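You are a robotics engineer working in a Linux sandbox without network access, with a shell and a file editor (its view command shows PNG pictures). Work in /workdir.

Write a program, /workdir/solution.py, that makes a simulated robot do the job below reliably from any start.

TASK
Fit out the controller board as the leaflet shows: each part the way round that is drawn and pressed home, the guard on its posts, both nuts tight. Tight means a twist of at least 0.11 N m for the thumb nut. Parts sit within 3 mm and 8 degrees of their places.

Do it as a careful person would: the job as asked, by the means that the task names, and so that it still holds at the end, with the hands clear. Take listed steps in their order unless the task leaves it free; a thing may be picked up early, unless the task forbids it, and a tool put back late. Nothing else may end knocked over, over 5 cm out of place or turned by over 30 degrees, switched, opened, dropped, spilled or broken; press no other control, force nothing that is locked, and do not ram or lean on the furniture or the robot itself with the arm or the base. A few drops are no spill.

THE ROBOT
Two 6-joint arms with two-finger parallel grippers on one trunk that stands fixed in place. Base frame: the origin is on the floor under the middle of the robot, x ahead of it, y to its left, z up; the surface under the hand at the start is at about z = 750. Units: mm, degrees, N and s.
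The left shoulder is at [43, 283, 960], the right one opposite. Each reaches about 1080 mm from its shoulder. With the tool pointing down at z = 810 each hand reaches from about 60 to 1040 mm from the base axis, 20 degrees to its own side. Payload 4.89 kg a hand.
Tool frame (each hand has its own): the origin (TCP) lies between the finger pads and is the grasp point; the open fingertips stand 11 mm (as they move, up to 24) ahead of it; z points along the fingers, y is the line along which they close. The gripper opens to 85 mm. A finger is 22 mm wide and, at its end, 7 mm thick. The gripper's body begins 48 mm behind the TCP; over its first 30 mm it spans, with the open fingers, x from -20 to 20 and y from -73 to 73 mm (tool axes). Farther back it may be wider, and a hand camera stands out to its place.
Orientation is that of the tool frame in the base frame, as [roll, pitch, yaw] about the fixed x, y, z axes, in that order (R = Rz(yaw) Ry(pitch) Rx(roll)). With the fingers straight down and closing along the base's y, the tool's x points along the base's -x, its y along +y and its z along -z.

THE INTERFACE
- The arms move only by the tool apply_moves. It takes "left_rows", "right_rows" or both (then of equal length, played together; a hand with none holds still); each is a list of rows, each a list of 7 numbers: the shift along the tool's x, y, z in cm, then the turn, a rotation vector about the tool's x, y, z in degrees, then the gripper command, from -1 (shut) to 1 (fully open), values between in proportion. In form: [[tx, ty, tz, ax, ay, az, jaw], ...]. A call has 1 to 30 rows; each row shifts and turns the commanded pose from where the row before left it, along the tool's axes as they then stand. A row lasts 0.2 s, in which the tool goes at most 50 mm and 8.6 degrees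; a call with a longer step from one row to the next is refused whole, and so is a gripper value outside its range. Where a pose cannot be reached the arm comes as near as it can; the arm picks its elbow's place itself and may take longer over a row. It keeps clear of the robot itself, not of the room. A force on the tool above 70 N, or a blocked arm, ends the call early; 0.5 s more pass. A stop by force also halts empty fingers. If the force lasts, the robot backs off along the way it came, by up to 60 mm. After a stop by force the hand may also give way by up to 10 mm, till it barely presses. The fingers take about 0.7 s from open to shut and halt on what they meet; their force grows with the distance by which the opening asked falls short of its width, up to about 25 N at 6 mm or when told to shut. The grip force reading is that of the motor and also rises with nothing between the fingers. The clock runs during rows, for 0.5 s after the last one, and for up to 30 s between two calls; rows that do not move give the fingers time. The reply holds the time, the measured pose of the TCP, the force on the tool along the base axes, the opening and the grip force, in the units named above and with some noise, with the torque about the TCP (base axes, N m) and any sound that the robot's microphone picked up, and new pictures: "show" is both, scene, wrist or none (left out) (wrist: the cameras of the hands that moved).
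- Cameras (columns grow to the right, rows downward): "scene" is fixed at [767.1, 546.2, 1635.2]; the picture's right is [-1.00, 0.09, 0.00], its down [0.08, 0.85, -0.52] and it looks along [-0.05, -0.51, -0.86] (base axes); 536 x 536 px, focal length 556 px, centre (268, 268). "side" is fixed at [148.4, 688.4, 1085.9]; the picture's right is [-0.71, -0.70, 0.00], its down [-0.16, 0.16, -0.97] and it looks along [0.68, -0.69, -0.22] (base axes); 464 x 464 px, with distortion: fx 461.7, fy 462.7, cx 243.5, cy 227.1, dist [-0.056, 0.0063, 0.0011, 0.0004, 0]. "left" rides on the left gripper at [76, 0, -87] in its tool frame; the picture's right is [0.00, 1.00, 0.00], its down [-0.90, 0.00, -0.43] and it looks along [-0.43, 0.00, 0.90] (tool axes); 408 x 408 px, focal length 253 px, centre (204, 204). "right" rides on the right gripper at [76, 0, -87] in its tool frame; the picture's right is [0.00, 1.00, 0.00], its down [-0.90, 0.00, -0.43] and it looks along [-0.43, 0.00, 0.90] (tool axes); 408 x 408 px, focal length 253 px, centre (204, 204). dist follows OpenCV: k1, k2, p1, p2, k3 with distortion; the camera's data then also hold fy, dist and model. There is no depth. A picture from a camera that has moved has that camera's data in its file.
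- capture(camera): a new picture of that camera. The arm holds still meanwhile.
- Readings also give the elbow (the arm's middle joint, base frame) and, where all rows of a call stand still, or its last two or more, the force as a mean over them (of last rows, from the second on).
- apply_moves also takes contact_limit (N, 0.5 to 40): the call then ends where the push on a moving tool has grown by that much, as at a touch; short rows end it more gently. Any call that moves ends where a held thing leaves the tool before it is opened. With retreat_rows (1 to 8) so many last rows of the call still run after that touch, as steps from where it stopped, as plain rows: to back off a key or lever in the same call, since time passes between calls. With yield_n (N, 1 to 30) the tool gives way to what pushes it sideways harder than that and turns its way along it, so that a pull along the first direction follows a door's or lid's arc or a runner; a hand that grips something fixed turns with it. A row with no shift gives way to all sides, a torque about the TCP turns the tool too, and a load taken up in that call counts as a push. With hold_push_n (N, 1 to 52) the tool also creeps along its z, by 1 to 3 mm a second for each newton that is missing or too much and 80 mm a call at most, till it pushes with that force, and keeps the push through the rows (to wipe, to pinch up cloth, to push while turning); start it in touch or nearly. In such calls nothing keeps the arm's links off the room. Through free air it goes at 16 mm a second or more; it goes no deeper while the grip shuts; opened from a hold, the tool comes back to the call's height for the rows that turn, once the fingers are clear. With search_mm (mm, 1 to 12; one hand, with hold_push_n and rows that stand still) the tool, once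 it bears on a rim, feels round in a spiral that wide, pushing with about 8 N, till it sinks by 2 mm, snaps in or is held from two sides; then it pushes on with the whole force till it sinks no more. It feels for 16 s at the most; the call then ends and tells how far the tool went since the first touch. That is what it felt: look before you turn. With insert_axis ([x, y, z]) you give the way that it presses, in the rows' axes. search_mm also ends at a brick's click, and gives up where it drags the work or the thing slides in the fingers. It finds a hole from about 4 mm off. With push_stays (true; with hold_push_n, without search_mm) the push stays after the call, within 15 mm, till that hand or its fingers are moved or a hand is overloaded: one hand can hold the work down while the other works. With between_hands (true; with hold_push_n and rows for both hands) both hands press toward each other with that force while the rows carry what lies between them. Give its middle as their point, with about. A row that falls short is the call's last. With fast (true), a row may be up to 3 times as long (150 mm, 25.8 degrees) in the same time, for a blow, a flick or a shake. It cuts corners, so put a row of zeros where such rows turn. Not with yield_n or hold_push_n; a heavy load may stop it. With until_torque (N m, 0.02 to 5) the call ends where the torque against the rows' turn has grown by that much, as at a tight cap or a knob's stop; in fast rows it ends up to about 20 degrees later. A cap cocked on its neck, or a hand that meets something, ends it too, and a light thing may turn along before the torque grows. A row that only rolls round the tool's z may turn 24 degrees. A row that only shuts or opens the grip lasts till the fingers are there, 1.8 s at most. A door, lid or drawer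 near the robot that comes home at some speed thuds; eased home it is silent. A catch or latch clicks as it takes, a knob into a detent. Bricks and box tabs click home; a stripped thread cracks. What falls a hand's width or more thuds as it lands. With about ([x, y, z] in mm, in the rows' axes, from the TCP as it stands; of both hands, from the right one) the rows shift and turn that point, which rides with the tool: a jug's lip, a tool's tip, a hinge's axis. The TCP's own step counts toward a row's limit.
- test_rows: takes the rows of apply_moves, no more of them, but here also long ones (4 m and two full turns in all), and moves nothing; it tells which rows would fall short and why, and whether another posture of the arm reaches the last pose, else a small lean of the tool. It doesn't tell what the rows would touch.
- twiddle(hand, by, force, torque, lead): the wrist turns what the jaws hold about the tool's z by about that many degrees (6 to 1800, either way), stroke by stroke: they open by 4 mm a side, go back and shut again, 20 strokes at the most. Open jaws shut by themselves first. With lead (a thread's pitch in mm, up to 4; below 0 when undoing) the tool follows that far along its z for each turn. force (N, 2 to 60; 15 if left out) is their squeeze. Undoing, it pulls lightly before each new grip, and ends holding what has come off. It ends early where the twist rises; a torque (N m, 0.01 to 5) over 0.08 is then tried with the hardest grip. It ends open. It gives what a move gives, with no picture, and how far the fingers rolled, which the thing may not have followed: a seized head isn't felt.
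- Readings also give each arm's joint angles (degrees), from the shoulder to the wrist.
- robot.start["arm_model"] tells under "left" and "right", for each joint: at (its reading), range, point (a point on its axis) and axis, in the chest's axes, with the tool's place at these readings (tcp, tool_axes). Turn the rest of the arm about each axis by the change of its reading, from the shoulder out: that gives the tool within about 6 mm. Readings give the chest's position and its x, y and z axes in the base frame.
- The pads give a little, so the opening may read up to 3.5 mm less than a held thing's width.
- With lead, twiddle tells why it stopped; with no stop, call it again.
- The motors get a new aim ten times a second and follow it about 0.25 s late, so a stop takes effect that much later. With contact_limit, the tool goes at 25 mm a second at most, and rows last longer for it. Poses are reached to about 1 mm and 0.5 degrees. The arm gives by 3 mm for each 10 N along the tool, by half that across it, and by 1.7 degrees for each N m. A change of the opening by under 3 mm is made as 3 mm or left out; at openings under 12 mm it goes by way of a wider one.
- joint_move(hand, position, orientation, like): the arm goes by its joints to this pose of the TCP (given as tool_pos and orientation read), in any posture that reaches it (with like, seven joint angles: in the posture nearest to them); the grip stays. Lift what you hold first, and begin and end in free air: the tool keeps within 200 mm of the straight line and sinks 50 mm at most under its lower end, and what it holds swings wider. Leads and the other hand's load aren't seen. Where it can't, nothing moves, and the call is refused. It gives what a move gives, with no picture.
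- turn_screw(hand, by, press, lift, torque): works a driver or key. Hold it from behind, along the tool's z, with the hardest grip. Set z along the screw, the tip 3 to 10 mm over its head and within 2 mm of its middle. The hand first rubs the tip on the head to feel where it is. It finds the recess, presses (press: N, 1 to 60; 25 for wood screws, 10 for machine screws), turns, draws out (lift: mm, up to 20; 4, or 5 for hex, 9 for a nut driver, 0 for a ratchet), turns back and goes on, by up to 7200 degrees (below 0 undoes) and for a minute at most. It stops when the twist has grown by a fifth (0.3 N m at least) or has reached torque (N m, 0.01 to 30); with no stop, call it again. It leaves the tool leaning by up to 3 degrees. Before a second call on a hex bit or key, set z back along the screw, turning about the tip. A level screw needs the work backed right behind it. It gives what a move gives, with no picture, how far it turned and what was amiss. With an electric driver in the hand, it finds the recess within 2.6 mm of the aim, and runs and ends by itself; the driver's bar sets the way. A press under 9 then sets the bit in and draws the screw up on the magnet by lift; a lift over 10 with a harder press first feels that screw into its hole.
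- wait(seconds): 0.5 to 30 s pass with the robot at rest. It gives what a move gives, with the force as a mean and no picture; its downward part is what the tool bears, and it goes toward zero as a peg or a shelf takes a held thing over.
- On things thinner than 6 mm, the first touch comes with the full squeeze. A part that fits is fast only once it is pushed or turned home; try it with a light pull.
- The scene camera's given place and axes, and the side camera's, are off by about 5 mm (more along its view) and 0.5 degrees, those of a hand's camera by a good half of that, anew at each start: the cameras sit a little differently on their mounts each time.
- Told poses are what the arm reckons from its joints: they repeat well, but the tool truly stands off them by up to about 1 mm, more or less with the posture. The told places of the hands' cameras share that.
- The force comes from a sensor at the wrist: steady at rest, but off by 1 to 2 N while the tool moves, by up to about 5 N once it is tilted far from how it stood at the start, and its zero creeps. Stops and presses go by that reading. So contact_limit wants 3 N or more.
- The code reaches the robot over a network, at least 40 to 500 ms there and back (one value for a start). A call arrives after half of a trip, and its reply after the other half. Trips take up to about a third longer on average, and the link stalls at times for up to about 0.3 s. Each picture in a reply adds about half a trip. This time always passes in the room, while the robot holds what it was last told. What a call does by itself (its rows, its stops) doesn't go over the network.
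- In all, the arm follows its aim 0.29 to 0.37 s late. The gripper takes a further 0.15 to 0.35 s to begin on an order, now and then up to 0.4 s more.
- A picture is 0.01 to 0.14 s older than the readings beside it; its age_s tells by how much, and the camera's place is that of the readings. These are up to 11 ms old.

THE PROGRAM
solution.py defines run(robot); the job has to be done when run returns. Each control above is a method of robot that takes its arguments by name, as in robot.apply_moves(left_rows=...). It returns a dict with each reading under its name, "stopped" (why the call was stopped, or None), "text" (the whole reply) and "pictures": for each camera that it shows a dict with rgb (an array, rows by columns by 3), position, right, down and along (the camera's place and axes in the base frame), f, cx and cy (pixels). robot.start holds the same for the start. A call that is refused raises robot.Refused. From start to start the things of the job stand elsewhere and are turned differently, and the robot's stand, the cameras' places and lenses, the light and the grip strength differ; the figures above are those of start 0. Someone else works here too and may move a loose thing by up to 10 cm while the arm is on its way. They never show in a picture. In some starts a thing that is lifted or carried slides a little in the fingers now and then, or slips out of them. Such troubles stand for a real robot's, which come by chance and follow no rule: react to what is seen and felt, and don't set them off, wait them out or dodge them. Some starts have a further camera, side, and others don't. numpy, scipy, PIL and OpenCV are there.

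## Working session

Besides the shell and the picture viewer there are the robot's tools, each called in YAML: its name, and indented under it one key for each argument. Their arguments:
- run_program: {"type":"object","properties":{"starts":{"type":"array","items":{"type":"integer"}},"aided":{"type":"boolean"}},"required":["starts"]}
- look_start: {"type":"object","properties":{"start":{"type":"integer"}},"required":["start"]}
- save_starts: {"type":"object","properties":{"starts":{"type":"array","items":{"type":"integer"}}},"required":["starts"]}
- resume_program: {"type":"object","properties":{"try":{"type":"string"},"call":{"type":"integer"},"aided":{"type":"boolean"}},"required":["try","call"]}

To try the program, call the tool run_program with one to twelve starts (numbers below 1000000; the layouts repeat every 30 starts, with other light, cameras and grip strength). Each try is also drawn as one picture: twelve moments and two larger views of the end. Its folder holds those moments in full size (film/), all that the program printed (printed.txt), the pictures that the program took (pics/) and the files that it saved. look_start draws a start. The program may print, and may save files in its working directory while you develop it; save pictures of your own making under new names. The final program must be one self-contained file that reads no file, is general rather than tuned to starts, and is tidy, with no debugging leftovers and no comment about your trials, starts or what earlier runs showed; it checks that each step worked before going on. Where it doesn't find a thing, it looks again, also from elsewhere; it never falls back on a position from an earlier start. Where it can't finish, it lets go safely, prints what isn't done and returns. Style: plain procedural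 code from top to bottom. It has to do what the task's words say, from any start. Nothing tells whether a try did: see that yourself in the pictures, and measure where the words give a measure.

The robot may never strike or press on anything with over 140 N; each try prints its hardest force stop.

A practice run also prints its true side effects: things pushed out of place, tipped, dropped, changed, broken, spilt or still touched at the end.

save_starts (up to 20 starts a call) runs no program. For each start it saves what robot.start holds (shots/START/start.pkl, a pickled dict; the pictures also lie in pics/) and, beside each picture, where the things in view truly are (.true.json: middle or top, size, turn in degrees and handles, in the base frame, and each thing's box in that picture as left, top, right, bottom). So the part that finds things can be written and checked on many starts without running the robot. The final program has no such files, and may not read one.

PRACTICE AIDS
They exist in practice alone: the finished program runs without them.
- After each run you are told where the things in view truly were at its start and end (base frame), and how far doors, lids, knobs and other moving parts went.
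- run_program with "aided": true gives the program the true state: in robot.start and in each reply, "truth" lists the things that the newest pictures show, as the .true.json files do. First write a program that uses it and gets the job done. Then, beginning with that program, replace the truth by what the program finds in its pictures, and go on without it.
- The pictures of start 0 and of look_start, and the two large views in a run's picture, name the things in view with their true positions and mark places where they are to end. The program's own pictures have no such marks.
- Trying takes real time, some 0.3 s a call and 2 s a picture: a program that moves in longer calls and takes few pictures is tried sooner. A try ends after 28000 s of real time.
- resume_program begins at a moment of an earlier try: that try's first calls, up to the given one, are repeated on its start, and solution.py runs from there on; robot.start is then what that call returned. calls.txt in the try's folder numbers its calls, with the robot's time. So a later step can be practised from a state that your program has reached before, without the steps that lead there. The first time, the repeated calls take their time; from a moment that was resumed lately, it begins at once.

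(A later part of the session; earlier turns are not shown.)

```bash
cd /workdir; cat dev/p6_plan.py
```

```text
def least_gap(boxes, poses, obstacles):
    """For each pose of the boxes, how near they come to the obstacles (up to 8 mm)."""
    if not len(poses) or not len(obstacles):
        return np.full(len(poses), 8.0)
    return np.concatenate([np.minimum(gaps(spread(boxes, chunk).reshape(-1, 15), obstacles, 8).reshape(len(chunk), -1).min(1), 8)
                           for chunk in np.array_split(poses, len(poses) // 200 + 1)])


def jaws_gap(ways, frame, obstacles, extra):
    """The same for the hand at each of these grips on a part, with its fingers anywhere between shut on it and so much wider."""
    out, widths = np.zeros(len(ways)), np.array([way.width for way in ways])
    for width in np.unique(widths):
        poses = frame @ np.array([way.grip for way in ways if way.width == width])
        out[widths == width] = least_gap(blocks(hand_spans(width + extra, width)), poses, obstacles)
    return out


def changed(way, **changes):
    return SimpleNamespace(**{**vars(way), **changes})


@functools.cache
def grips(kind):
    """All ways to hold a part: the tool's pose in the part's frame, the width between the fingers and a cost."""
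    ways = []
    for axis, spans, cost in PINCHES[kind]:
        spans, y = np.reshape(spans, (3, 2)), np.eye(3)[axis]
        centre, width = spans.mean(1), np.ptp(spans[axis])
        face = np.stack(np.meshgrid(*[[0] if a == axis else np.linspace(*spans[a], 13) - centre[a] for a in range(3)]), -1).reshape(-1, 3)
        for z in [turn(y, a) @ np.eye(3)[axis - 1] for a in range(0, 360, 15)]:
            x = np.cross(y, z)
            for depth in [d for d in (3.5, 4, 4.5, 5.2, 6, 7, 8.5, 10, 12, 15, 19) if d < np.ptp(face @ z) + 6]:
                end = (face @ z).min() + depth
                for offset in (0,) if kind in ROUND and abs(z[2]) > 0.9 else np.arange(-20, 21, 2):
                    side, ahead = 11 - np.abs(face @ x - offset), end - face @ z
                    inside = np.minimum(np.minimum(side, ahead), 0.7 * (side + ahead - 3))
                    if inside.max() > 3.4:
                        lever = np.sqrt(face[inside > 0].var(0).sum())
                        total = cost + 20 / (min(inside.max(), 8) - 1) + 10 / (lever + 0.5) + 0.1 * abs(offset)
                        ways += [SimpleNamespace(grip=pose(centre + offset * x + (end - tip(width)) * z, axes(z, s * x)), width=width, rough=False, cost=total)
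                                 for s in (1, -1)]
    free = jaws_gap([changed(way, width=way.width + 0.8) for way in ways], np.eye(4), blocks(S.shape[kind].spans), 0) > 0.2
    return [way for way, ok in zip(ways, free) if ok]


def pinches(part):
    """Ways to pinch a part from above at any angle. It may turn as the fingers shut, so they serve only to move it."""
    shape, ways = S.shape[part.kind], []
    for R in [turn(EZ, yaw) @ turn(EY, lean) @ DOWN for yaw in range(0, 360, 10) for lean in (0, 20, -20, 35, -35)]:
        x, y, z = ((carry(part.T, np.vstack([shape.points, shape.hull])) - middle_of(part)) @ R).T
        for end in z.min() + np.array([4, 4.6, 6, 8, 11]):
            for offset in (0, 5, -5, 9, -9):
                inside = np.minimum(11 - np.abs(x - offset), end - z)
                met = inside > -0.5
                sides = [met & (s * y > (s * y[met]).max(initial=0) - 0.8) & (inside > 2.4) for s in (1, -1)]
                if sides[0].any() and sides[1].any():
                    width, spots = np.ptp(y[met]), [x[side] for side in sides]
                    skew = np.abs(spots[0][:, None] - spots[1]).min() / width
                    if skew < 0.6:
                        G = pose(middle_of(part) + R @ [offset, y[met].min() + width / 2, end - tip(width)], R)
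                        hold = min(inside[side].max() for side in sides)
                        ways.append(SimpleNamespace(grip=inv(part.T) @ G, width=np.ceil(width), rough=True,
                                                    cost=6 + 10 * skew + 20 / min(hold, 8) + abs(offset) / 4))
    return ways


def cheapest(ways, count=None):
    return sorted([way for way in ways if way.cost < np.inf], key=lambda way: way.cost)[:count]


def slant(T):
    """How far a tool leans from pointing straight down."""
    return math.degrees(math.acos(max(-1, min(-T[2, 2], 1))))


def nearby(boxes, place, radius=150):
    return boxes[gaps(blocks([np.repeat(place, 2) + [-1, 1] * 3]), boxes, 0)[0] < radius]


def strain(hand, T, away=30, elbow=16):
    """A cost for how awkward a pose is for the arm, also so far back along the tool; infinite beyond its reach."""
    if not (reachable(hand, T, elbow) and reachable(hand, backed(T, away), elbow - 4)):
        return np.inf
    q = joints(hand, T)
    return max(0, 35 - q[2]) / 12 + abs(q[5]) / 150 + max(0, abs(q[5]) - 150) / 8 + max(0, abs(q[4] - 90) - 55) / 8


def picks(part, grips, gap, obstacles):
    """Those of the grips with which a hand can take a part from where it lies, with so much room round the fingers. The best first."""
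    out, obstacles = [], nearby(obstacles, middle_of(part))
    for spun in range(0, 90, 15) if part.kind in ROUND else (0,):
        spun = pose(R=turn(EZ, spun))
        T = part.T @ spun
        ways = [way for way in grips if slant(T @ way.grip) < 50]
        for extra, cost in ((10, 0), (6.5, 1), (3.5, 3)):
            left = jaws_gap(ways, T, obstacles, extra)
            out += [changed(way, spun=spun, extra=extra, cost=way.cost + cost + slant(T @ way.grip) / 20 + 1.5 / (free - gap + 0.8))
                    for way, free in zip(ways, left) if free > gap]
            ways = [way for way, free in zip(ways, left) if free <= gap]
    return cheapest(changed(way, hand=hand, cost=way.cost + strain(hand, part.T @ way.spun @ way.grip))
                    for way in cheapest(out, 900) for hand in HANDS)


def any_pick(part, obstacles):
    """The best way to take a part only to lay it down elsewhere. None if the fingers have no room."""
    ways, tilt = grips(part.kind), angle(part.T[:3, 2], EZ)
    if part.kind in ROUND and tilt > 60:
        ways = [way for way in ways if slant(way.grip) < tilt - 35]
    elif part.kind not in ROUND + ("guard",):
        ways = ways + pinches(part)
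    for gap in (0.6, -0.2):
        for way in picks(part, ways, gap, obstacles):
            return way
    return None


def standing_out(boxes, height):
    return boxes[boxes[:, 2] + np.abs(boxes[:, 12:] * boxes[:, 3:6]).sum(1) > height]


def shoves(part):
    """Ways to push a part towards free room with the shut fingertips: the tool's first pose and the direction. The best first."""
    place, hull, ways = middle_of(part), carry(part.T, S.shape[part.kind].hull), []
    obstacles = nearby(room(part), place)
    walls = np.vstack([standing_out(obstacles, hull[:, 2].min() + 2), blocks([(-300, -155, -700, 700, -4, 30)], S.K)])
    face = np.array([(x, y, tip(0)) for x in (-11, 11) for y in (-7, 7)])
    for heading in range(0, 360, 15):
        ahead = turn(EZ, heading) @ EX
        aside, starts = cross(ahead, EZ), []
        free = least_gap(boxes_of(part), np.array([pose(far * ahead + EZ) for far in (0, 3, 7, 12, 18)]), walls)
        for R in [turn(aside, lean) @ turn(EZ, heading + yaw) @ DOWN for lean in (0, 25, -25) for yaw in range(0, 360, 90)]:
            for height in (place[2] - 1, hull[:, 2].max() - 2.5):
                back = ((hull - place) @ ahead).min() - (face @ R.T @ ahead).max() - 2
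                starts += [pose([*(place + back * ahead + off * aside)[:2], height - (face @ R[2]).min()], R)
                           for off in (0, 7, -7)]
        fingers = blocks(hand_spans(1, 0))
        room_left = np.min([least_gap(fingers, np.array(starts), boxes_of(part)) + 0.5]
                           + [least_gap(fingers, pose(far * ahead) @ np.array(starts), obstacles) for far in (0, 6, 12)], 0)
        cost = 3 * max(0, free[0] - free.min()) - free[-1]
        ways += [SimpleNamespace(hand=hand, T=T, ahead=ahead, cost=cost + 2 / gap + 0.3 * (i % 3 > 0) + slant(T) / 20 + strain(hand, T))
                 for i, (T, gap) in enumerate(zip(starts, room_left)) if gap > 0.5 for hand in HANDS]
    return cheapest(ways)


def next_place(kind):
    return PLACES[kind][sum(part.fitted and part.kind == kind for part in S.parts)]


def seats(part, ways, spare=0):
    """Those of the grips with which a hand can set a part into its next place, each with the part's pose on the kit."""
    kind, place, out = part.kind, next_place(part.kind), []
    obstacles = nearby(room(part), carry(S.K, place))
    ways = [changed(way, aside=np.linalg.norm(carry(way.grip, 20 * EZ)[:2])) for way in ways
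            if slant(way.grip) < (1 if kind == "nut" else 31) + 3 * spare]
    ways = [way for way in ways if way.aside < 13 + spare]
    for spun in range(0, 360, 30) if kind in ROUND else (0, 180) if kind in SYMMETRIC else (0,):
        local = pose(place, turn(EZ, spun))
        T = S.K @ local
        full, part_way = [jaws_gap(ways, shifted(T, rise * EZ), obstacles, 8) > 0.9 - 0.3 * spare for rise in (0, 1.5 + spare / 2)]
        out += [changed(way, hand=hand, local=local, cost=way.cost + 3 * (not whole) + slant(way.grip) / 5 + way.aside / 2.5
                        + strain(hand, T @ way.grip, 15, (10 if kind == "nut" else 18) - spare))
                for way, whole, ok in zip(ways, full, part_way) if ok for hand in HANDS]
    return cheapest(out)


def meeting(kind, giver, A, B, width):
    """The part's pose for both hands to be at it (at A and B in its frame), low over the kit and at ease. None if there is none."""
    across, down = A[:3, 2] - B[:3, 2], A[:3, 2] + B[:3, 2]
    opposed = np.linalg.norm(down) < 0.9
    frame = axes(across, down if np.linalg.norm(down) > 0.1 else A[:3, 0])
    boxes = np.vstack([blocks(hand_spans(width + 12, width), A), blocks(hand_spans(85, 5), B), blocks(hand_spans(85, 5), backed(B, 30))])
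    tries = [(abs(yaw) / 40 + abs(roll) / (90 if opposed else 20) + height / 25 + abs(S.K[1, 3] + y) / 200, yaw, roll, height, y)
             for yaw in range(-60, 61, 15) for roll in (range(-180, 180, 30) if opposed else (0, -20, 20))
             for height in (55, 80, 120) for y in (-160, 160)]
    best, obstacles = (np.inf, None), room()
    for cost, yaw, roll, height, y in sorted(tries):
        if cost < best[0]:
            R = turn(EZ, yaw) @ turn(EY, roll) @ axes(-SIDE[giver] * EY, -EZ) @ frame.T
            T = pose(carry(S.K, [-35, y, height]) - R @ S.shape[kind].middle, R)
            cost += 2 * strain(giver, T @ A, 45, 25) + 2 * strain(OTHER[giver], T @ B, 45, 25)
            if cost < best[0] and least_gap(boxes, T[None], obstacles)[0] > 7.9:
                best = cost, T
    return best[1]


def sample(ways, count):
    """So many different ones of these grips: the best, and ever fewer of the others."""
    ways = cheapest({(way.hand, way.grip.tobytes()): way for way in cheapest(ways)[::-1]}.values())
    spare = max(0, len(ways) - count)
    return [ways[i + int(spare * (i / count) ** 3)] for i in range(min(count, len(ways)))]


def pair_costs(gives, takes, gap):
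    """What each grip to give costs together with each grip to take; infinite where the hands have no room beside each other."""
    costs = np.full((len(gives), len(takes)), np.inf)
    for j, take in enumerate(takes):
        fit = [i for i, give in enumerate(gives) if give.hand != take.hand and -0.55 < give.grip[:3, 2] @ take.grip[:3, 2] < 0.4]
        room_left = jaws_gap([gives[i] for i in fit], np.eye(4), blocks(hand_spans(take.width + 9, take.width), take.grip), 8)
        costs[fit, j] = [gives[i].cost + take.cost + 3 / free if free > gap else np.inf for i, free in zip(fit, room_left)]
    return costs


def takeover(part, gives, gap, changes):
    """The best pair of grips to give and to take a part, for it to be seated after at most so many changes of hands. None if there is none."""
    gives = sample(gives, 700)
    takes = sample(seats(part, grips(part.kind)), 260 if len(gives) > 1 else 1500)
    for change in range(changes):
        if change:
            sideways = sample([changed(way, hand=hand) for way in grips(part.kind) if abs(way.grip[2, 2]) < 0.55 for hand in HANDS], 1400)
            onward = pair_costs(sideways, sample(takes, 200), 1.5).min(1, initial=np.inf)
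            takes = sample([changed(way, cost=cost) for way, cost in zip(sideways, onward)], 260 if len(gives) > 1 else 1500)
        costs = pair_costs(gives, takes, gap)
        for i, j in zip(*np.unravel_index(costs.argsort(None)[[*range(min(costs.size, 8)), *range(8, min(costs.size, 200), 16)]], costs.shape)):
            if costs[i, j] < np.inf and meeting(part.kind, gives[i].hand, gives[i].grip, takes[j].grip, gives[i].width) is not None:
                return gives[i], takes[j]
    return None


def whole_way(part, changes):
    """The best pick from which a part gets into its place, with one hand or by changing hands. None if there is none."""
    ways = picks(part, grips(part.kind), 0.7, room(part))
    costs = {(way.hand, way.grip.tobytes()): way.cost for way in seats(part, grips(part.kind))[::-1]}
    for way in cheapest([changed(way, cost=way.cost + costs.get((way.hand, way.grip.tobytes()), np.inf)) for way in ways], 1):
        return way
    pair = takeover(part, ways, 1.2, changes) if ways and costs else None
    return pair and pair[0]


def free_spots(part):
    """Places to lay a part down with room round them, the best first. The guard rests on its rack or across two holders."""
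    if part.kind == "guard":
        loose = np.vstack([boxes_of(other) for other in lying(part) if not other.fitted] + [blocks(S.board.spans[:1], S.K)])
        free = gaps(blocks([box(x, y, 166, 30, 0, 20) for x, y, _ in GUARD_RESTS], S.K), loose, 80).min(1)
        return [carry(S.K, GUARD_RESTS[i]) for i in np.argsort(-free) if free[i] > 1]
    spots = carry(S.K, np.mgrid[-100:41:10, -300:301:10, 0:1].reshape(3, -1).T)
    obstacles = standing_out(room(part), S.K[2, 3] + 1)
    posts = spread(blocks([(-0.1, 0.1, -0.1, 0.1, 2, 38)]), np.array([pose(spot) for spot in spots]))[:, 0]
    free = np.minimum(gaps(posts, obstacles, 50).min(1) - S.shape[part.kind].radius, 22)
    order = np.argsort(np.abs(spots[:, 1]) / 40 + spots[:, 0] / 30 - free)
    return [spots[i] for i in order if free[i] > 0]


def rests(hand, choice):
    """Ways to lay the held part down with room for the fingers: its pose and the tool's. The choice varies its turn. The best first."""
    part = S.held[hand]
    shape, obstacles, ways = S.shape[part.kind], room(), []
    hanging = pose(R=DOWN) @ part.in_hand
    flat, tilt = levelled(part.kind, hanging)[:3, :3], angle(hanging[:3, 2], EZ)
    if part.kind in ROUND and 55 < tilt < 145:
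        flat = turn(cross(hanging[:3, 2], EZ), tilt - 90) @ hanging[:3, :3]
    yaws = 90 - np.degrees(np.arctan2(flat[1, 0], flat[0, 0])) + np.array([0, 180]) if part.kind == "guard" else range(0, 360, 30)
    for rank, spot in enumerate(free_spots(part)[:60]):
        for yaw in yaws:
            R = S.K[:3, :3] @ turn(EZ, yaw) @ flat
            T = pose([*(spot - R @ shape.middle)[:2], spot[2] - (shape.hull @ R[2]).min()], R)
            G = T @ inv(part.in_hand)
            cost = rank * (4 if part.kind == "guard" else 0.1) + strain(hand, G, 45) + abs((yaw - 120 * choice + 180) % 360 - 180) / 60
            ways.append(SimpleNamespace(T=T, G=G, cost=cost))
    ways, fingers = cheapest(ways), blocks(hand_spans(part.width + 8, part.width))
    for rise in (3, 6, 10, 15) if ways else ():
        free = least_gap(fingers, np.array([shifted(way.G, rise * EZ) for way in ways]), obstacles)
        if free.max() > 1.5:
            return [way for way, gap in zip(ways, free) if gap > 1.5]
    return []
```

```bash
cd /workdir; cat dev/p7_job.py
```

```text
def grasp(hand, part, T, way, extra):
    """From a little way behind: closes in on the part at T and shuts the fingers on it."""
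    goal = T @ way.grip
    slide(hand, backed(goal, 22), 5)
    met = creep(hand, goal, 5)
    short = (inv(tool(hand)) @ goal)[2, 3]
    if not met and short > 0.55:
        met = creep(hand, backed(tool(hand), -short - 0.2), 5)
    if met: note("closed in", met, round(short, 2), (inv(goal) @ tool(hand))[:3, 3], opening(hand))
    if short < 2:
        move(hand, jaw=way.width - 1, still=2)
        move(hand, jaw=0, still=2)
        note("shut", opening(hand), way.width, S.last[hand + "_gripper_force"], S.last[hand + "_wrist_force"])
    if short >= 2 or not (3 if way.rough else way.width - 2.5) < opening(hand) < way.width + 1.8:
        move(hand, jaw=way.width + extra)
        slide(hand, backed(goal, 30))
        raise Setback(f"the fingers did not get hold of the {part.kind}")
    part.in_hand, part.width = inv(way.grip), opening(hand) if way.rough else way.width
    part.in_hand[[0, 2], 3] += (inv(tool(hand)) @ goal)[[0, 2], 3]
    S.held[hand] = part


def check_held(hand):
    part = S.held[hand]
    if not -2.5 < opening(hand) - part.width < 2.5:
        raise Setback(f"the {part.kind} has slipped")


def pick(part, way):
    """Takes a part from where it lies, after a last look at it."""
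    S.tag = "pick " + part.kind
    hand = way.hand
    rest(OTHER[hand], middle_of(part))
    travel(hand, backed(part.T @ way.spun @ way.grip, 30), jaw=way.width + way.extra, show="wrist")
    view = snap(hand)
    follow_kit([view], middle_of(part), S.kit)
    fit = glance(view, part, part.T, lattice(1.5, 0.5) @ np.eye(3), 0.2)
    if fit.score < 0.25 and fit.share < 0.15:
        raise Setback(f"the {part.kind} is not where it was")
    grasp(hand, part, fit.T @ way.spun, way, way.extra)
    slide(hand, shifted(tool(hand), (24 + 8 * (part.kind == "guard")) * EZ), 4)
    check_held(hand)


def stays(fit, T):
    """Whether a fit lies at T, as nearly as the two arms agree."""
    return apart(fit.kind, fit.T, T) < 5 and np.linalg.norm(middle_of(fit) - carry(T, S.shape[fit.kind].middle)) < 2


def present(hand, B):
    """Holds the part out to the other hand, which looks at it from round the pose B (in the part's frame) and measures how it is held."""
    part, other = S.held[hand], OTHER[hand]
    S.tag = "present " + part.kind
    shape = S.shape[part.kind]
    T = meeting(part.kind, hand, inv(part.in_hand), B, part.width)
    if T is None:
        raise Setback(f"the hands cannot meet at the {part.kind}")
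    rest(other)
    travel(hand, T @ inv(part.in_hand))
    check_held(hand)
    G, S.jaw[other], poses = tool(hand), 85, []
    obstacles = around(other)
    for x, y in ((-55, 45), (-55, -45), (10, 0)):
        tries = (T @ B @ pose([x * f, y * f, -back]) for back in range(15, 100, 12) for f in (1, 0.6))
        poses.append(next((U for U in tries if reachable(other, U) and clearance(other, [U], obstacles) > 8), None))
    views = [with_kit(view, lying()) for view in look(other, poses)]
    if len(views) < 2:
        raise Setback(f"the {part.kind} cannot be seen in the hand")
    T = G @ part.in_hand
    fit = polish(views, part.kind, T)
    if fit.share < 0.3 or not stays(fit, T):
        swung = [nudged(T, carry(T, shape.middle), np.r_[0, 0, 0, G[:3, 1] * np.radians(a)]) for a in range(-90, 91, 10)]
        starts = best_starts(views, part.kind, swung, lattice(12, 2, G[:3, [0, 2]].T), 3)
        fit = max([fit] + [polish(views, part.kind, U) for U in starts], key=lambda fit: fit.score * (1 + 0.3 * stays(fit, T)))
    note("other hand sees", (middle_of(fit) - carry(T, shape.middle)) @ G[:3, :3], np.degrees(rotvec(fit.T[:3, :3] @ T[:3, :3].T)) @ G[:3, :3], "score", round(fit.score, 2), round(fit.share, 2))
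    remember(views, fit)
    if fit.share < 0.1:
        raise Setback(f"the {part.kind} does not show in the hand")
    # The pads keep the part square to them: it can only have swung about their axis.
    swing = rotvec(G[:3, :3].T @ fit.T[:3, :3] @ part.in_hand[:3, :3].T)[1]
    if part.kind in ROUND:
        was, now = part.in_hand[:3, 2], fit.T[:3, 2] @ G[:3, :3]
        swing = np.arctan2(np.cross(was, now)[1], was @ now)
    middle = carry(part.in_hand, shape.middle)
    off = carry(inv(G), middle_of(fit)) - middle
    seen = nudged(part.in_hand, middle, np.r_[off * (1, 0, 1), EY * swing])
    part.in_hand = nudged(part.in_hand, middle, np.r_[0, 0, 0, EY * swing / 2]) if stays(fit, T) else seen
    return shifted(G @ seen, off[1] * G[:3, 1])


def present_grip(hand):
    return SimpleNamespace(grip=inv(S.held[hand].in_hand), width=S.held[hand].width, hand=hand, rough=False, cost=0)


def examine(hand):
    """Has the other hand's camera measure how the part sits in this one's fingers."""
    part = S.held[hand]
    A, middle = inv(part.in_hand), S.shape[part.kind].middle
    for x in (A[:3, 1], -A[:3, 1], -A[:3, 2], A[:3, 2]):
        for z in (A[:3, 0], -A[:3, 0]):
            B = pose(middle - 45 * z, axes(z, x))
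            if meeting(part.kind, hand, A, B, part.width) is not None:
                present(hand, B)
                rest(OTHER[hand])
                return
    raise Setback(f"the {part.kind} cannot be shown to the other hand")


def hand_over(giver):
    """Passes the part to the other hand, in a grip that brings it nearer to being seated."""
    part, taker, shown = S.held[giver], OTHER[giver], None
    for _ in range(4):
        pair = takeover(part, [present_grip(giver)], 0.5, 2)
        if pair is None:
            raise Setback(f"the other hand cannot take the {part.kind}")
        take = pair[1]
        if shown is not None and np.linalg.norm(rotvec(shown[:3, :3].T @ take.grip[:3, :3])) < 0.6:
            break
        shown, T = take.grip, present(giver, take.grip)
    S.tag = "take " + part.kind
    note("take", take.width, take.grip[:3, 2], carry(take.grip, 24 * EZ), round(take.cost, 1))
    width = part.width
    travel(taker, backed(T @ take.grip, 28), jaw=take.width + 9)
    check_held(giver)
    grasp(taker, part, T, take, 9)
    S.held[giver] = None
    move(giver, jaw=width + 8)
    withdraw(giver, 45)
    check_held(taker)
    rest(giver)


def load(hand):
    return S.last[hand + "_wrist_force"][2] - S.unloaded


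def bear(hand, force, floor):
    """Goes down step by step until the hand bears on something with that force, or is at the height of the floor."""
    trace = []
    for _ in range(16):
        if load(hand) > force - 1.5 or tool(hand)[2, 3] < floor:
            break
        move(hand, [shifted(tool(hand), -np.clip((force - load(hand)) / 3, 1.3, 3) * EZ)])
        trace.append("%.1f:%.0f%s" % (tool(hand)[2, 3] - floor - 3, load(hand), "*" * S.snaps))
    note("   bear", *trace)


def ease(hand):
    """Takes the hand's weight off what it presses on."""
    for _ in range(4):
        if load(hand) > 3.5:
            move(hand, [shifted(tool(hand), max(1.2, (load(hand) - 1) / 3) * EZ)])


def press_home(hand, part):
    """Presses on a part's top with the shut fingertips."""
    top, options = carry(part.T, CROWN[part.kind]), []
    for yaw in range(0, 360, 30):
        for lean in (0, 5, 10, 20):
            R = turn(np.cross(top - (60, SIDE[hand] * 420, 0), EZ), lean) @ turn(EZ, yaw) @ DOWN
            T = pose(top - tip(0) * R[:, 2] + 9 * abs(R[2, 0]) * EZ + 7 * abs(R[2, 1]) * EZ, R)
            if least_gap(blocks(hand_spans(2, 0)), T[None], nearby(room(part), top))[0] > 2:
                cost = lean + strain(hand, T, 15, 10) + np.linalg.norm(rotvec(R.T @ tool(hand)[:3, :3]))
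                options.append(SimpleNamespace(T=T, cost=cost))
    if not cheapest(options):
        raise Setback(f"the {part.kind} cannot be pressed")
    T = cheapest(options)[0].T
    travel(hand, shifted(T, (LEAD[part.kind] + 6) * EZ), jaw=0)
    slide(hand, shifted(T, 6 * EZ), 3)
    S.unloaded, S.snaps = S.last[hand + "_wrist_force"][2], 0
    bear(hand, 33, T[2, 3] - 3)
    proud = tool(hand)[2, 3] - T[2, 3]
    note("pressed", round(proud, 2), round(slant(T)), S.last[hand + "_wrist_force"])
    ease(hand)
    withdraw(hand, 40)
    if proud > 0.5 and not S.snaps:
        raise Setback(f"the {part.kind} does not go home")


def tighten(hand):
    """Runs the held nut down its stud until the twist has risen. Says whether it has."""
    for _ in range(5):
        S.last = S.robot.twiddle(hand=hand, by=1800, force=15, torque=0.16, lead=0.8)
        S.jaw[hand] = opening(hand)
        note("twiddle", S.last["stopped"], S.last.get("fingers rolled"), carry(inv(S.K), tool(hand)[:3, 3]), S.last[hand + "_wrist_force"])
        if S.last["stopped"]:
            return "torque" in S.last["stopped"]
    return False


def insert(hand, goal):
    """Lowers the held part into its place. Where it lands beside its holes, it is tried a little to each side. Says whether it is in."""
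    part = S.held[hand]
    lead, pinned = LEAD[part.kind], part.kind in CROWN
    force = np.clip(0.75 * S.last[hand + "_gripper_force"], 14, 20) if pinned else 6
    sideways = axes(EZ, goal[:3, 0])[:, :2]
    for aside in [(0, 0), (0, 0), (1.1, 0), (-1.1, 0), (0, 1), (0, -1), (2.2, 0), (-2.2, 0)][:8 if pinned else 2]:
        home_in(hand, shifted(goal, sideways @ aside + (lead + 2) * EZ), carry(part.in_hand, -lead * EZ))
        S.unloaded, S.snaps = S.last[hand + "_wrist_force"][2], 0
        note("homed", aside, (tool(hand)[:3, 3] - goal[:3, 3]), np.degrees(rotvec(tool(hand)[:3, :3] @ goal[:3, :3].T)), round(force, 1))
        bear(hand, force, goal[2, 3] - 3)
        if not pinned and tool(hand)[2, 3] - goal[2, 3] > lead - 2.3:
            move(hand, still=4, hold_push_n=8, search_mm=3, insert_axis=list(map(float, -tool(hand)[2, :3])))
        off = tool(hand)[:3, 3] - goal[:3, 3]
        ease(hand)
        if S.snaps or off[2] < (3 if part.kind == "guard" else lead - 2.3):
            note("IN", part.kind, off)
            return True
        note("MISSED", part.kind, off)
        check_held(hand)
    return False


def let_go(hand, back):
    """Opens the fingers a little and draws the hand back along them."""
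    width, S.held[hand] = S.held[hand].width, None
    move(hand, jaw=width + 8)
    withdraw(hand, back)
    q = joints(hand, tool(hand))
    if q is not None and abs(q[5]) > 166:
        slide(hand, tool(hand) @ pose(R=turn(EZ, 18 * SIDE[hand] * np.sign(q[5]))))


def sits(hand, part):
    """Looks whether a part that was let go is in its place."""
    move(hand, jaw=max(opening(hand), 45), show="wrist")
    view = snap(hand)
    follow_kit([view], middle_of(part), S.board)
    fit = glance(view, part, part.T, lattice(4, 0.5), 0.5)
    return fit.off < 1.7 and fit.share > 0.12


def seat(hand, local, sure):
    """Sets the held part into its place on the kit. Says whether it did; if not, the part is still held."""
    part = S.held[hand]
    S.tag = "seat " + part.kind
    kind, lead = part.kind, LEAD[part.kind]
    travel(hand, shifted(S.K @ local, (lead + 7) * EZ) @ inv(part.in_hand), show="wrist")
    check_held(hand)
    view = snap(hand)
    if not follow_kit([view], carry(S.K, local[:3, 3]), S.board):
        note("BOARD UNSEEN")
    fit = glance(view, part, tool(hand) @ part.in_hand, lattice(5, 0.5, EY[None]), 0.7)
    if fit.share > 0.12 and fit.off < (3 if sure else 1.2):
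        part.in_hand = inv(tool(hand)) @ fit.T
    elif not sure:
        return False
    goal = S.K @ local @ inv(part.in_hand)
    if not insert(hand, shifted(goal, test_error(kind))):
        slide(hand, shifted(goal, (lead + 8) * EZ), 4)
        return False
    fast = tighten(hand) if kind == "nut" else S.snaps or kind == "guard"
    part.T = S.K @ local
    let_go(hand, 45)
    if kind in CROWN and not (fast and sits(hand, part)):
        press_home(hand, part)
        fast = sits(hand, part)
    elif kind not in CROWN:
        fast = fast and sits(hand, part)
    if not fast:
        raise Setback(f"the {kind} does not sit right")
    note("SEATED", kind, truth_near(middle_of(part)), "wanted", middle_of(part))
    part.fitted = True
    return True


def nearly_seated(part):
    """Whether a loose part already stands in its holes or on its posts."""
    place = S.K @ pose(next_place(part.kind))
    off = middle_of(part) - carry(place, S.shape[part.kind].middle)
    return np.hypot(off[0], off[1]) < 1.6 and -2 < off[2] < {"guard": 2, "nut": 6}.get(part.kind, 4.5) and apart(part.kind, part.T, place) < 8


def finish(part):
    """Presses home or tightens a part that already stands in its place."""
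    ways = seats(part, grips(part.kind))
    if not ways:
        raise Setback(f"the {part.kind} cannot be reached")
    way, height = ways[0], part.T[2, 3]
    rest(OTHER[way.hand])
    part.T = S.K @ way.local
    if part.kind in CROWN:
        press_home(way.hand, part)
    elif part.kind == "nut":
        T = shifted(part.T, max(0, height - part.T[2, 3]) * EZ)
        travel(way.hand, backed(T @ way.grip, 30), jaw=way.width + 8)
        grasp(way.hand, part, T, way, 8)
        tight = tighten(way.hand)
        let_go(way.hand, 45)
        if not (tight and sits(way.hand, part)):
            raise Setback("the nut does not get tight")
    note("FINISHED", part.kind, truth_near(middle_of(part)), "wanted", middle_of(part))
    part.fitted = True


def put_down(hand, choice, kind=None):
    """Lays the held part down on a free spot; if it is of the kind to be fitted next, so that it can be fitted from there."""
    part = S.held[hand]
    S.tag = "put down " + part.kind
    ways = rests(hand, choice)
    if not ways:
        raise Setback(f"there is no room to lay the {part.kind} down")
    trials = ways[:2] + ways[2::len(ways) // 5 + 1] if part.kind == kind else []
    way = next((way for way in trials if whole_way(changed(part, T=way.T), 1)), ways[0])
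    rest(OTHER[hand], way.T[:3, 3])
    travel(hand, shifted(way.G, 28 * EZ))
    creep(hand, shifted(way.G, -3 * EZ), 4)
    note("put down", middle_of(changed(part, T=way.T)), tool(hand)[:3, 3] - way.G[:3, 3], ways.index(way))
    part.T = way.T
    let_go(hand, 45)


def bring(hand):
    """Gets the held part into its place, by way of the other hand if this one's grip does not do for that."""
    part, sure = S.held[hand], False
    for _ in range(6):
        ways = [way for way in seats(part, [present_grip(hand)], 2) if way.hand == hand]
        if not ways:
            hand_over(hand)
            hand, sure = OTHER[hand], False
        elif seat(hand, ways[0].local, sure):
            return
        elif sure:
            break
        else:
            examine(hand)
            sure = True
    raise Setback(f"the {part.kind} does not go in")


def recover(choice):
    """After a setback: lays down what is still held and gets both hands clear."""
    for hand in sorted(HANDS, key=lambda hand: S.held[hand] is not None):
        part = S.held[hand]
        if part and opening(hand) < 1.5:
            forget(part)
            S.held[hand] = None
        S.jaw[hand] = 0 if S.held[hand] else opening(hand)
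        if clearance(hand, [tool(hand)], around(hand)) < 3:
            if S.held[hand]:
                slide(hand, shifted(tool(hand), 30 * EZ), 5)
            else:
                withdraw(hand, 35)
        if S.held[hand]:
            put_down(hand, choice)
        rest(hand)


def shove(part):
    """Pushes a part a little way towards free room."""
    ways = shoves(part)
    if not ways:
        raise Setback(f"there is no room for the fingers at the {part.kind}")
    way = ways[min(5 * max(0, part.tries - 2), len(ways) - 1)]
    note("NUDGE", part.kind, way.hand, way.ahead, slant(way.T), round(way.cost, 1))
    rest(OTHER[way.hand], middle_of(part))
    travel(way.hand, backed(way.T, 30), jaw=0)
    if not creep(way.hand, way.T, 5):
        creep(way.hand, shifted(way.T, 14 * way.ahead), 7)
        part.T = shifted(part.T, way.ahead * max(0, (tool(way.hand) - way.T)[:3, 3] @ way.ahead - 2))
    withdraw(way.hand, 35)


def make_room(part, kind):
    """Moves a part that cannot be fitted from where it lies to a free spot, or else a neighbour that is in the fingers' way."""
    way = any_pick(part, room(part))
    for other in sorted(lying(part), key=lambda other: gaps(boxes_of(other), boxes_of(part), 60).min())[:3]:
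        if way is None and not other.fitted and any_pick(part, room(part, other)):
            inspect(other)
            way = any_pick(other, room(other))
            part = other if way else part
    if way is None:
        return shove(part)
    note("STAGING", part.kind, way.hand, way.rough, way.width, way.extra, round(way.cost, 1))
    pick(part, way)
    put_down(way.hand, part.tries, kind)


def on_board(part):
    return (np.abs(carry(inv(S.K), middle_of(part))[:2]) < (68, 113)).all()


def fit_next(kind):
    """Fits one part of this kind, trying anew after setbacks. What has fallen onto the board is dealt with first. Says whether it did."""
    searches = 0
    for attempt in range(12):
        try:
            if attempt:
                recover(attempt)
            while S.lost or searches < 3 and not any(part.kind == kind and not part.fitted for part in S.parts):
                searches += not S.lost
                survey(searches > 0)
            loose = [part for part in S.parts if not part.fitted and (part.kind == kind or on_board(part) and part.tries < 2)]
            if not loose:
                return False
            part = min(loose, key=lambda part: (not on_board(part), part.tries, -part.score))
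            part.tries += 1
            inspect(part)
            if part.kind == kind and nearly_seated(part):
                finish(part)
                return True
            if part.tries % 4 == 0 and kind != "guard" and not on_board(part):
                shove(part)
                continue
            way = part.kind == kind and whole_way(part, 2 if part.T[2, 2] < -0.7 or part.tries > 2 else 1)
            if way:
                note("plan", kind, way.hand, way.width, way.extra, way.grip[:3, 2], carry(way.grip, 24 * EZ), round(way.cost, 1))
                pick(part, way)
                bring(way.hand)
                return True
            if on_board(part) or all(other.tries for other in loose):
                make_room(part, kind)
        except (Setback, S.robot.Refused) as trouble:
            note("SETBACK", kind, trouble)
    return False
```

```bash
cd /workdir; cat dev/hooks.py dev/r_full.py dev/r_data.py dev/lib.py dev/cmp2.py dev/det.py dev/em3.py dev/learn3.py; cat dev/swatch_new.py
```

```text
import os, traceback
_LOG = open('log.txt', 'a'); _N = [0]
np.set_printoptions(precision=2, suppress=True, linewidth=200)
def note(*a):
    print('%7.1f' % S.last.get('time', 0), *a, file=_LOG, flush=True)
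_snap = snap
def snap(hand):
    v = _snap(hand); _N[0] += 1; v.n = _N[0]
    ok, png = cv2.imencode('.png', v.rgb)
    with open('views.pkl', 'ab') as f:
        pickle.dump(dict(n=v.n, png=png, f=v.f, hand=hand, tools={h: tool(h) for h in HANDS}, widths={h: opening(h) for h in HANDS}, mount=S.mount[hand], gain=S.gain[hand], K=getattr(S, 'K', None), time=S.last['time'], tag=getattr(S, 'tag', '')), f)
    return v
def save_state(name='state'):
    pickle.dump({k: getattr(S, k) for k in ('K', 'mount', 'told_mount', 'parts', 'held', 'jaw', 'gain')}, open(name + '.pkl', 'wb'))
def remember(views, fit):
    with open('fits.pkl', 'ab') as f:
        pickle.dump(dict(ns=[v.n for v in views], kind=fit.kind, T=fit.T, score=fit.score, share=fit.share, tag=getattr(S, 'tag', ''), time=S.last['time'], parts=[(p.kind, p.T) for p in lying()]), f)
def sounds():
    return ' | '.join(l for l in S.last['text'].split('\n') if any(w in l.lower() for w in ('sound', 'click', 'thud', 'heard')))
def truth_near(p):
    T = S.last.get('truth') or []
    T = T.get('things', []) if isinstance(T, dict) else T
    T = [t for t in T if 'centre' in t]
    if not T: return None
    t = min(T, key=lambda t: np.linalg.norm(np.array(t['centre']) - p))
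    return t['name'], t['centre'], t.get('yaw'), t.get('tilt')
ALWAYS_PRESS = False
def test_error(kind): return np.zeros(3)
class Logged:
    def __init__(self, robot):
        self.robot, self.start, self.Refused, self.n, self.f = robot, robot.start, robot.Refused, 0, open('moves.txt', 'a')
    def __getattr__(self, name):
        def call(**k):
            c0 = time.process_time() - getattr(self, 'c', 0) if 'c' in vars(self) else 0
            try: r = getattr(self.robot, name)(**k)
            except self.Refused as e:
                print('REFUSED', name, e, file=self.f, flush=True); raise
            self.n += 1; self.c = time.process_time()
            h = k.get('hand') or k.get('camera') or ('left' if 'left_rows' in k else 'right')
            rows = k.get(h + '_rows', [])
            extra = [l for l in r['text'].split('\n') if not l.startswith(('left', 'right', 'chest', 'time'))]
            print(self.n, r.get('time'), 'cpu %.1f' % c0, name[:7], h, len(rows), {a: b for a, b in k.items() if 'rows' not in a and a != 'hand'} or '', r.get(h + '_tool_pos'), r.get(h + '_orientation'), r.get(h + '_wrist_force'), r.get(h + '_width'), ' | '.join(extra)[:400], file=self.f, flush=True)
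            if any('heard' in l for l in extra) or (r.get('stopped') and 'contact_limit' not in k): note('      >>', name, ' | '.join(extra)[:300])
            return r
        return call
def run(robot):
    try:
        start(Logged(robot))
        pickle.dump(robot.start.get('truth'), open('truth.pkl', 'wb'))
        locate_kit()
        S.tag = 'cal'
        for hand in HANDS[::-1]:
            calibrate_hand(hand)
        failed = []
        for kind in ORDER:
            note('=====', kind, 'call', S.robot.n)
            save_state('at%d' % S.robot.n)
            try:
                if not fit_next(kind):
                    note('FAILED', kind); failed.append(kind)
                    recover(0)
            except Exception:
                note(traceback.format_exc()); failed.append(kind + '!')
                recover(0)
        recover(0)
        save_state('end')
        print('failed', failed)
    except Exception: note(traceback.format_exc()); print(traceback.format_exc()[-300:])
def run(robot):
    try:
        start(Logged(robot))
        pickle.dump(robot.start.get('truth'), open('truth.pkl', 'wb'))
        locate_kit()
        S.tag = 'cal'
        for hand in HANDS[::-1]:
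            calibrate_hand(hand)
        survey(False)
        if len(S.parts) < 16: survey(True)
        for part in sorted(S.parts, key=lambda p: middle_of(p)[1]):
            try: inspect(part)
            except Setback as e: note('SETBACK', e)
        save_state('end')
        pickle.dump(S.last.get('truth'), open('truth_end.pkl', 'wb'))
        print(len(S.parts))
    except Exception: note(traceback.format_exc()); print(traceback.format_exc()[-300:])
import os,sys,json,glob
for _f in ('geo','swatch','p2_models','p3_vision','p4_motion','p5_find','p6_plan','p7_job'):
    if os.path.exists(f'dev/{_f}.py'): exec(compile(open(f'dev/{_f}.py').read(),f'dev/{_f}.py','exec'))
sys.path.insert(0,'dev')
from mont import *
np.set_printoptions(precision=2,suppress=True,linewidth=200)
prepare()
NAME={'driver module':'driver','display module':'display','processor module':'processor','terminal plug':'plug','speed knob':'knob','thumb nut':'nut','driver guard':'guard','relay':'relay','red fuse':'red fuse','blue fuse':'blue fuse'}
def note(*a): pass
def records(run):
    out=[]
    with open(f'runs/{run}/views.pkl','rb') as f:
        while True:
            try: out.append(pickle.load(f))
            except EOFError: return out
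def view_of(r,mount=None,gain=None):
    v=make_view(dict(rgb=cv2.imdecode(r['png'],-1),f=r['f']),r['tools'][r['hand']]@(r['mount'] if mount is None else mount),r.get('gain',1) if gain is None else gain);v.tool=r['tools'][r['hand']];v.n=r['n']
    return paint(v,[(fingers(r['widths'][h]),r['tools'][h]) for h in HANDS])
def load_state(run,name='state'): vars(S).update(pickle.load(open(f'runs/{run}/{name}.pkl','rb')))
def crop(v,c,half=24,out=240,gam=.75,fits=()):
    d=depth_of(v,np.array(c,float));uv=project(v,np.array(c,float));r=half*v.f/d
    A=np.array([[2*r/out,0,uv[0]-r],[0,2*r/out,uv[1]-r]])
    im=cv2.warpAffine(v.rgb,A,(out,out),flags=cv2.INTER_CUBIC|cv2.WARP_INVERSE_MAP)
    im=(255*(im/255.)**gam).astype('u1')
    for shape,T in fits:
        e=outline(v,shape,T)
        for u,w in (project(v,carry(T,e.points))-A[:,2])/A[0,0]: cv2.circle(im,(int(round(u)),int(round(w))),1,(255,0,255),-1)
    return im
def truth(run,end=False): return [t for t in pickle.load(open(f'runs/{run}/truth%s.pkl'%('_end'*end),'rb')) if t['name'] in NAME]
def compare(run,parts,end=False):
    T=truth(run,end);bad=[];errs=[]
    for t in T:
        c=[p for p in parts if p.kind==NAME[t['name']]]
        p=min(c,key=lambda p:np.linalg.norm(middle_of(p)-t['centre'])) if c else None
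        e=999 if p is None else np.linalg.norm(middle_of(p)-t['centre'])
        if e>12: bad.append('MISS %s %s t%d'%(NAME[t['name']],carry(inv(S.K),t['centre']).round(),t['tilt']));continue
        dt=angle(p.T[:3,2],EZ)-t['tilt']
        if e>2.4 or abs(dt)>8: bad.append('%s t%d e%.1f dt%.0f s%.2f'%(p.kind,t['tilt'],e,dt,p.score))
        else: errs.append((round(p.score,2),p.kind))
    for p in parts:
        if min([np.linalg.norm(middle_of(p)-t['centre']) for t in T if p.kind==NAME[t['name']]]+[99])>12: bad.append('FALSE %s %s s%.2f'%(p.kind,carry(inv(S.K),middle_of(p)).round(),p.score))
    print(run[9:],' '.join('%s %.2f'%(b,a) for a,b in sorted(errs)[:2]),'|','; '.join(bad),flush=True)
exec(open('dev/lib.py').read());exec(open('dev/cmp.py').read().split('\n',1)[1].split("if __name__")[0])
for run in sys.argv[1:]:
    run=run.replace('runs/','');load_state(run);s=int(run.split('start')[1]);t0=time.time()
    V=[with_kit(view_of(r)) for r in records(run) if r['tag']=='survey']
    S.parts=detect(V,ORDER)
    for p in S.parts: p.fitted=False
    compare(s,S.parts);pickle.dump({k: getattr(S, k) for k in ('K', 'mount', 'told_mount', 'parts', 'held', 'jaw')}, open(f'runs/{run}/state.pkl', 'wb'))
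    print(round(time.time()-t0),flush=True)
exec(open('dev/lib.py').read())
A=[pickle.load(open('dev/pix3_%d.pkl'%i,'rb')) for i in (0,1)];rng=np.random.default_rng(0)
def hu(rgb):
    c=np.log(np.maximum(np.asarray(rgb,float)+14,5));return np.stack([(c[...,0]-c[...,1])*1.,(c[...,0]+c[...,1]-2*c[...,2])/3**.5,c.mean(-1)],-1)
def un(h):
    g=h[2]-h[0]/2+h[1]*3**.5/6;return np.exp([g+h[0],g,g+h[0]/2-h[1]*3**.5/2])-14
def pick(x,n): return x[rng.choice(len(x),n)]
X={n:hu(pick(np.vstack([a[n] for a in A]),9000)) for n in A[0]}
def kern(h,c,p):
    r=np.hypot(c[:,0],c[:,1])+1e-6;u=c[:,:2]/r[:,None];d=h[:,None]-c
    st,sr=p[0]+p[1]*r,p[0]+p[2]*r
    q=((d[...,:2]*u).sum(2)/sr)**2+((d[...,0]*u[:,1]-d[...,1]*u[:,0])/st)**2+(d[...,2]/p[3])**2
    return (1+q/4)**-3.5/(st*sr*p[3]),q
from scipy.cluster.vq import kmeans2
from scipy.optimize import minimize
N=20;C={}
REF={'mat':hu([list(bytes.fromhex(x)) for x in '2c3a42 344045 3b4f5b 445864 475d6c 556b77 567386 628195 6b8b9f 7393a7 7795a7'.split()]),'table':hu([list(bytes.fromhex(x)) for x in '412509 935616 ad6820 a96725 cb7c21 ba793d d68420 e59433 f0ad4f'.split()])}
def dens(h,n): return kern(h,REF[n],np.array([.025,.015,.12,.2]))[0].mean(1)
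for n in X:
    if n=='mat': X[n]=X[n][X[n][:,0]<0.02]
    elif n=='table': X[n]=X[n][X[n][:,0]>-0.02]
    elif n not in('pins','bore'):
        X[n]=X[n][dens(X[n],'mat')<60]
        if n not in('orange','brass'): X[n]=X[n][dens(X[n],'table')<3]
    print(n,len(X[n]),end='; ')
    C[n]=kmeans2(X[n]/(.05,.05,.12),N,minit='++',seed=1,iter=5)[0]*(.05,.05,.12)
p=np.array([.022,.016,.13,.2])
for n in X:
    for _ in range(12):
        k,q=kern(X[n],C[n],p);w=k/(k.sum(1,keepdims=True)+1e-3)/(1+q/4)**.5;C[n]=(w.T@X[n])/w.sum(0)[:,None]
f=lambda z:-np.mean([np.log(kern(X[n][::5],C[n],np.exp(z))[0].mean(1)+1e-2).mean() for n in X])
r=minimize(f,np.log(p),method='Nelder-Mead',options=dict(maxfev=80));print(np.round(np.exp(r.x)*100,1),r.fun)
out='SWATCHES = {\n';rows=[]
for n in MATERIALS:
    sw=sorted([np.clip(np.rint(un(c)),0,255).astype(int) for c in C[n]],key=sum) if n in C else [list(bytes.fromhex(x)) for x in SWATCHES[n].split()]
    out+='    "%s": "%s",\n'%(n,' '.join('%02x%02x%02x'%tuple(s) for s in sw))
    r=np.zeros((24,24*N+100,3),'u1')
    for j,s in enumerate(sw): r[:,100+24*j:124+24*j]=s
    cv2.putText(r,n,(2,16),0,.5,(255,255,255));rows.append(r)
open('dev/swatch_new.py','w').write(out+'}\n');Image.fromarray(np.vstack(rows)).save('pics/b.png')
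exec(open('dev/lib.py').read());exec(open('dev/cmp2.py').read())
rng=np.random.default_rng(0);X={m:[] for m in MATERIALS}
G=np.mgrid[:408,:408].reshape(2,-1)[::-1].T
for d in sorted(glob.glob('runs/014*')+glob.glob('runs/015*'))[int(sys.argv[1])::2]:
    run=d[5:];load_state(run,'end');TR=truth(run,True);T0=truth(run)
    same=[t for t in TR if any(u['name']==t['name'] and np.linalg.norm(np.subtract(u['centre'],t['centre']))<2 and abs(u['yaw']-t['yaw'])<4 for u in T0)]
    good=[p for p in S.parts if any(NAME[t['name']]==p.kind and np.linalg.norm(middle_of(p)-t['centre'])<2.2 and abs(angle(p.T[:3,2],EZ)-t['tilt'])<7 for t in same)]
    lost=np.array([t['centre'] for t in TR+T0 if min(np.linalg.norm(middle_of(p)-t['centre']) for p in good)>2.5]+[[0,0,0]])
    K=S.K;Ts=[inv(K)@p.T for p in good]
    for r in records(run):
        if r['tag']=='cal' or r['n']%2 and not r['tag'].startswith(('inspect nut','inspect knob','inspect driver')): continue
        S.K=r['K'];v=view_of(r)
        S.K=refine([with_kit(v)],S.kit,S.K,(3,2),stiffness(np.eye(3),(3,3,.5),(.02,.02,.1)))[0]
        for p,T in zip(good,Ts):
            p.T=S.K@T
            if shows(v,middle_of(p)[None])[0] and depth_of(v,middle_of(p))>20: p.T=refine([with_kit(v)],S.shape[p.kind],p.T,(3,2),stiffness(np.eye(3),(1,1,.3),(.1,.1,.1)))[0]
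        v=with_kit(v,good)
        img=((cv2.GaussianBlur(v.rgb.astype('f4'),(0,0),.6)+14)*r['gain']-14).reshape(-1,3);m=v.material.reshape(408,408).astype('u1');k=np.ones((3,3),'u1')
        inner=(cv2.erode(m,k)==cv2.dilate(m,k)).ravel()
        P=v.camera[:3,3]+rays_of(v,G)*v.depth[:,None];W=carry(inv(S.K),P)
        ok=(W[:,0]<80)&(W[:,0]>-165)&(abs(W[:,1])<400)&(v.depth<300)&(v.depth>5)
        for c in lost: ok&=np.linalg.norm(P-c,axis=1)>40
        for n in MATERIALS:
            if n in('pad','other'): continue
            i=np.nonzero((inner if n!='pins' else True)&(v.material==M[n])&ok)[0]
            if len(i)>3: X[n].append(img[rng.choice(i,min(len(i),120))])
pickle.dump({n:np.vstack(X[n]) for n in X if X[n]},open('dev/pix3_%s.pkl'%sys.argv[1],'wb'));print({n:sum(map(len,X[n])) for n in X})
SWATCHES = {
    "mat": "182125 27333a 28343b 32414a 3d4e5a 495f6e 4b6271 536b7c 546c7d 597386 5d788b 68879c 69879c 6b8a9f 7394aa 7799b0 7a9cb3 7c9fb7 7da0b8 86a2b6",
    "table": "55310d 523318 905519 b87025 b97127 bd7321 c07625 d38222 d38324 d28329 c98139 da8a2d e59635 f3a944 e0a46d f8ba56 f6cb6f f7e392 efd3b2 f0efef",
    "black": "080e09 0a0b0c 0c0b0c 0c0e11 121110 352115 242424 26312a 292e2c 343333 363536 373737 383738 393839 3a3a3a 3a3d3f 453b37 3e3d3e 434243 525152",
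    "plug": "081b0a 0f2619 0f2b17 0f3016 22280d 172c15 223217 1f3f22 1d4625 2e6c3c 387f47 3f8c4f 508249 429052 439353 449554 459756 469957 60ae6e 92c799",
    "pcb": "122917 13321d 123f23 253b2a 2b4427 3c4926 374337 186439 13683a 1d6238 235f39 1e6d3f 2f603f 1a7542 256c40 2f6b44 675924 487455 789a82 99aa9a",
    "purple": "170e20 1e172a 22122d 261526 231728 20152d 2a1b25 311f26 352425 3c2d25 3e3440 4d3069 543870 613f82 644087 6e4594 73489a 7a5688 795998 9f8bb1",
    "navy": "132345 1c2640 30333f 1c2f58 1b3b78 3a4464 24417e 354877 274f9c 585a64 2151a6 315197 3f5996 62687e 616e93 5b70a6 7989b4 96a3c6 abb3cd dcdfe9",
    "red": "3f2327 501c1e 5f1716 454344 a82821 d22a1f d12b20 d62d22 e4382e e63a30 e63a30 e73c32 e83d34 e83f35 e7473e ec4f47 ef5951 f05c54 e9726c eba6a2",
    "blue": "0b1a36 153563 484d69 325081 2d6fc2 3275c8 4786d6 3989e4 3a8be6 3b8de8 3b8de8 3d90eb 3e91eb 5e8ed4 4ea5f7 59b0fa 5fb5fa 7bbaf2 ceccd0 c1e1f9",
    "orange": "27140b 3c1d0d 2c2322 3f2922 592b11 672f0c 543120 61341c bf6b32 d67320 d77627 d9792c e58739 d99363 e99851 f4a552 f3ba71 f3cf92 c5c7c8 f0e4c3",
    "yellow": "44330e 38282b 45371a 553f0b 463724 775d1a 997715 c19a10 b7942b cba417 bf9d36 d2ab20 d4ae23 d3ae2b d8b535 f1dd4d edd860 dec681 faf690 fcf9ef",
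    "brass": "2a280f 3c3310 323527 4f3b0f 3e3d21 634a15 7a4008 574d22 684e17 724b18 6c5119 7a5c1e 846422 856522 776436 987529 be963b e4d67c d9d0a4 f7f3e6",
    "post": "14320e 103511 0d3b16 1b390e 243d0c 283d0b 2d3c0b 2a4516 3a410e 3a440f 3e410e 403f0e 453e10 463f10 3f4a15 464813 504212 524212 3c4e1c 56471c",
    "metal": "153221 1e2429 2b2e27 3d3c35 47443b 624b36 4b5d4e 575b56 5f5c55 73665d 6b6963 70736e 7b7872 868681 8c8d89 838c94 949490 b2b1ae c9c7c5 e3e3e6",
    "white": "352112 30343f 4f5053 4d4f58 67574c 69686a 747371 7e7973 d0cbc4 ded9d2 e5e1db e6e2dc e7e3de e9e5e1 eeeae8 f0eff0 f0f0f2 f1f2f8 f1f3fa f0f7ff",
    "wood": "2a1e12 1f2325 2b251a 262521 2b271d 322c1e 3f3420 715f42 798385 b2986d b69c71 c5ab7d cab082 ccb183 d5bc8d e0c99a ebdeb0 eee8bd e7e4c9 e1e2d9",
    "pins": "23170d 2e1f0b 1f2423 272923 30291d 253043 4a3a16 3f302e 4f4227 764d1a 5b564c 675c45 5b5d5c 63476b 545d64 856532 826e39 988857 a69d7e a7a498",
    "bore": "060201 050402 030405 0a0601 100601 140401 0b0c05 0d0d04 120b01 110e03 1e0b01 1e0e01 191203 241402 231803 2d1f04 432504 4d380f 896815 8e7d55",
    "pad": "0e0c0b 1c1510 121b15 1e150f 25170c 1c1815 1c1c1a 27211c 262420 352e26 393734 585148 54544f 695543 908c81 c2bdb0",
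    "other": "131312 1e272b 322b23 145931 363533 372347 285732 6d4116 445b44 475b66 af6a1c 726a5b a37950 c68032 6b8695 c0bdb2",
}
```

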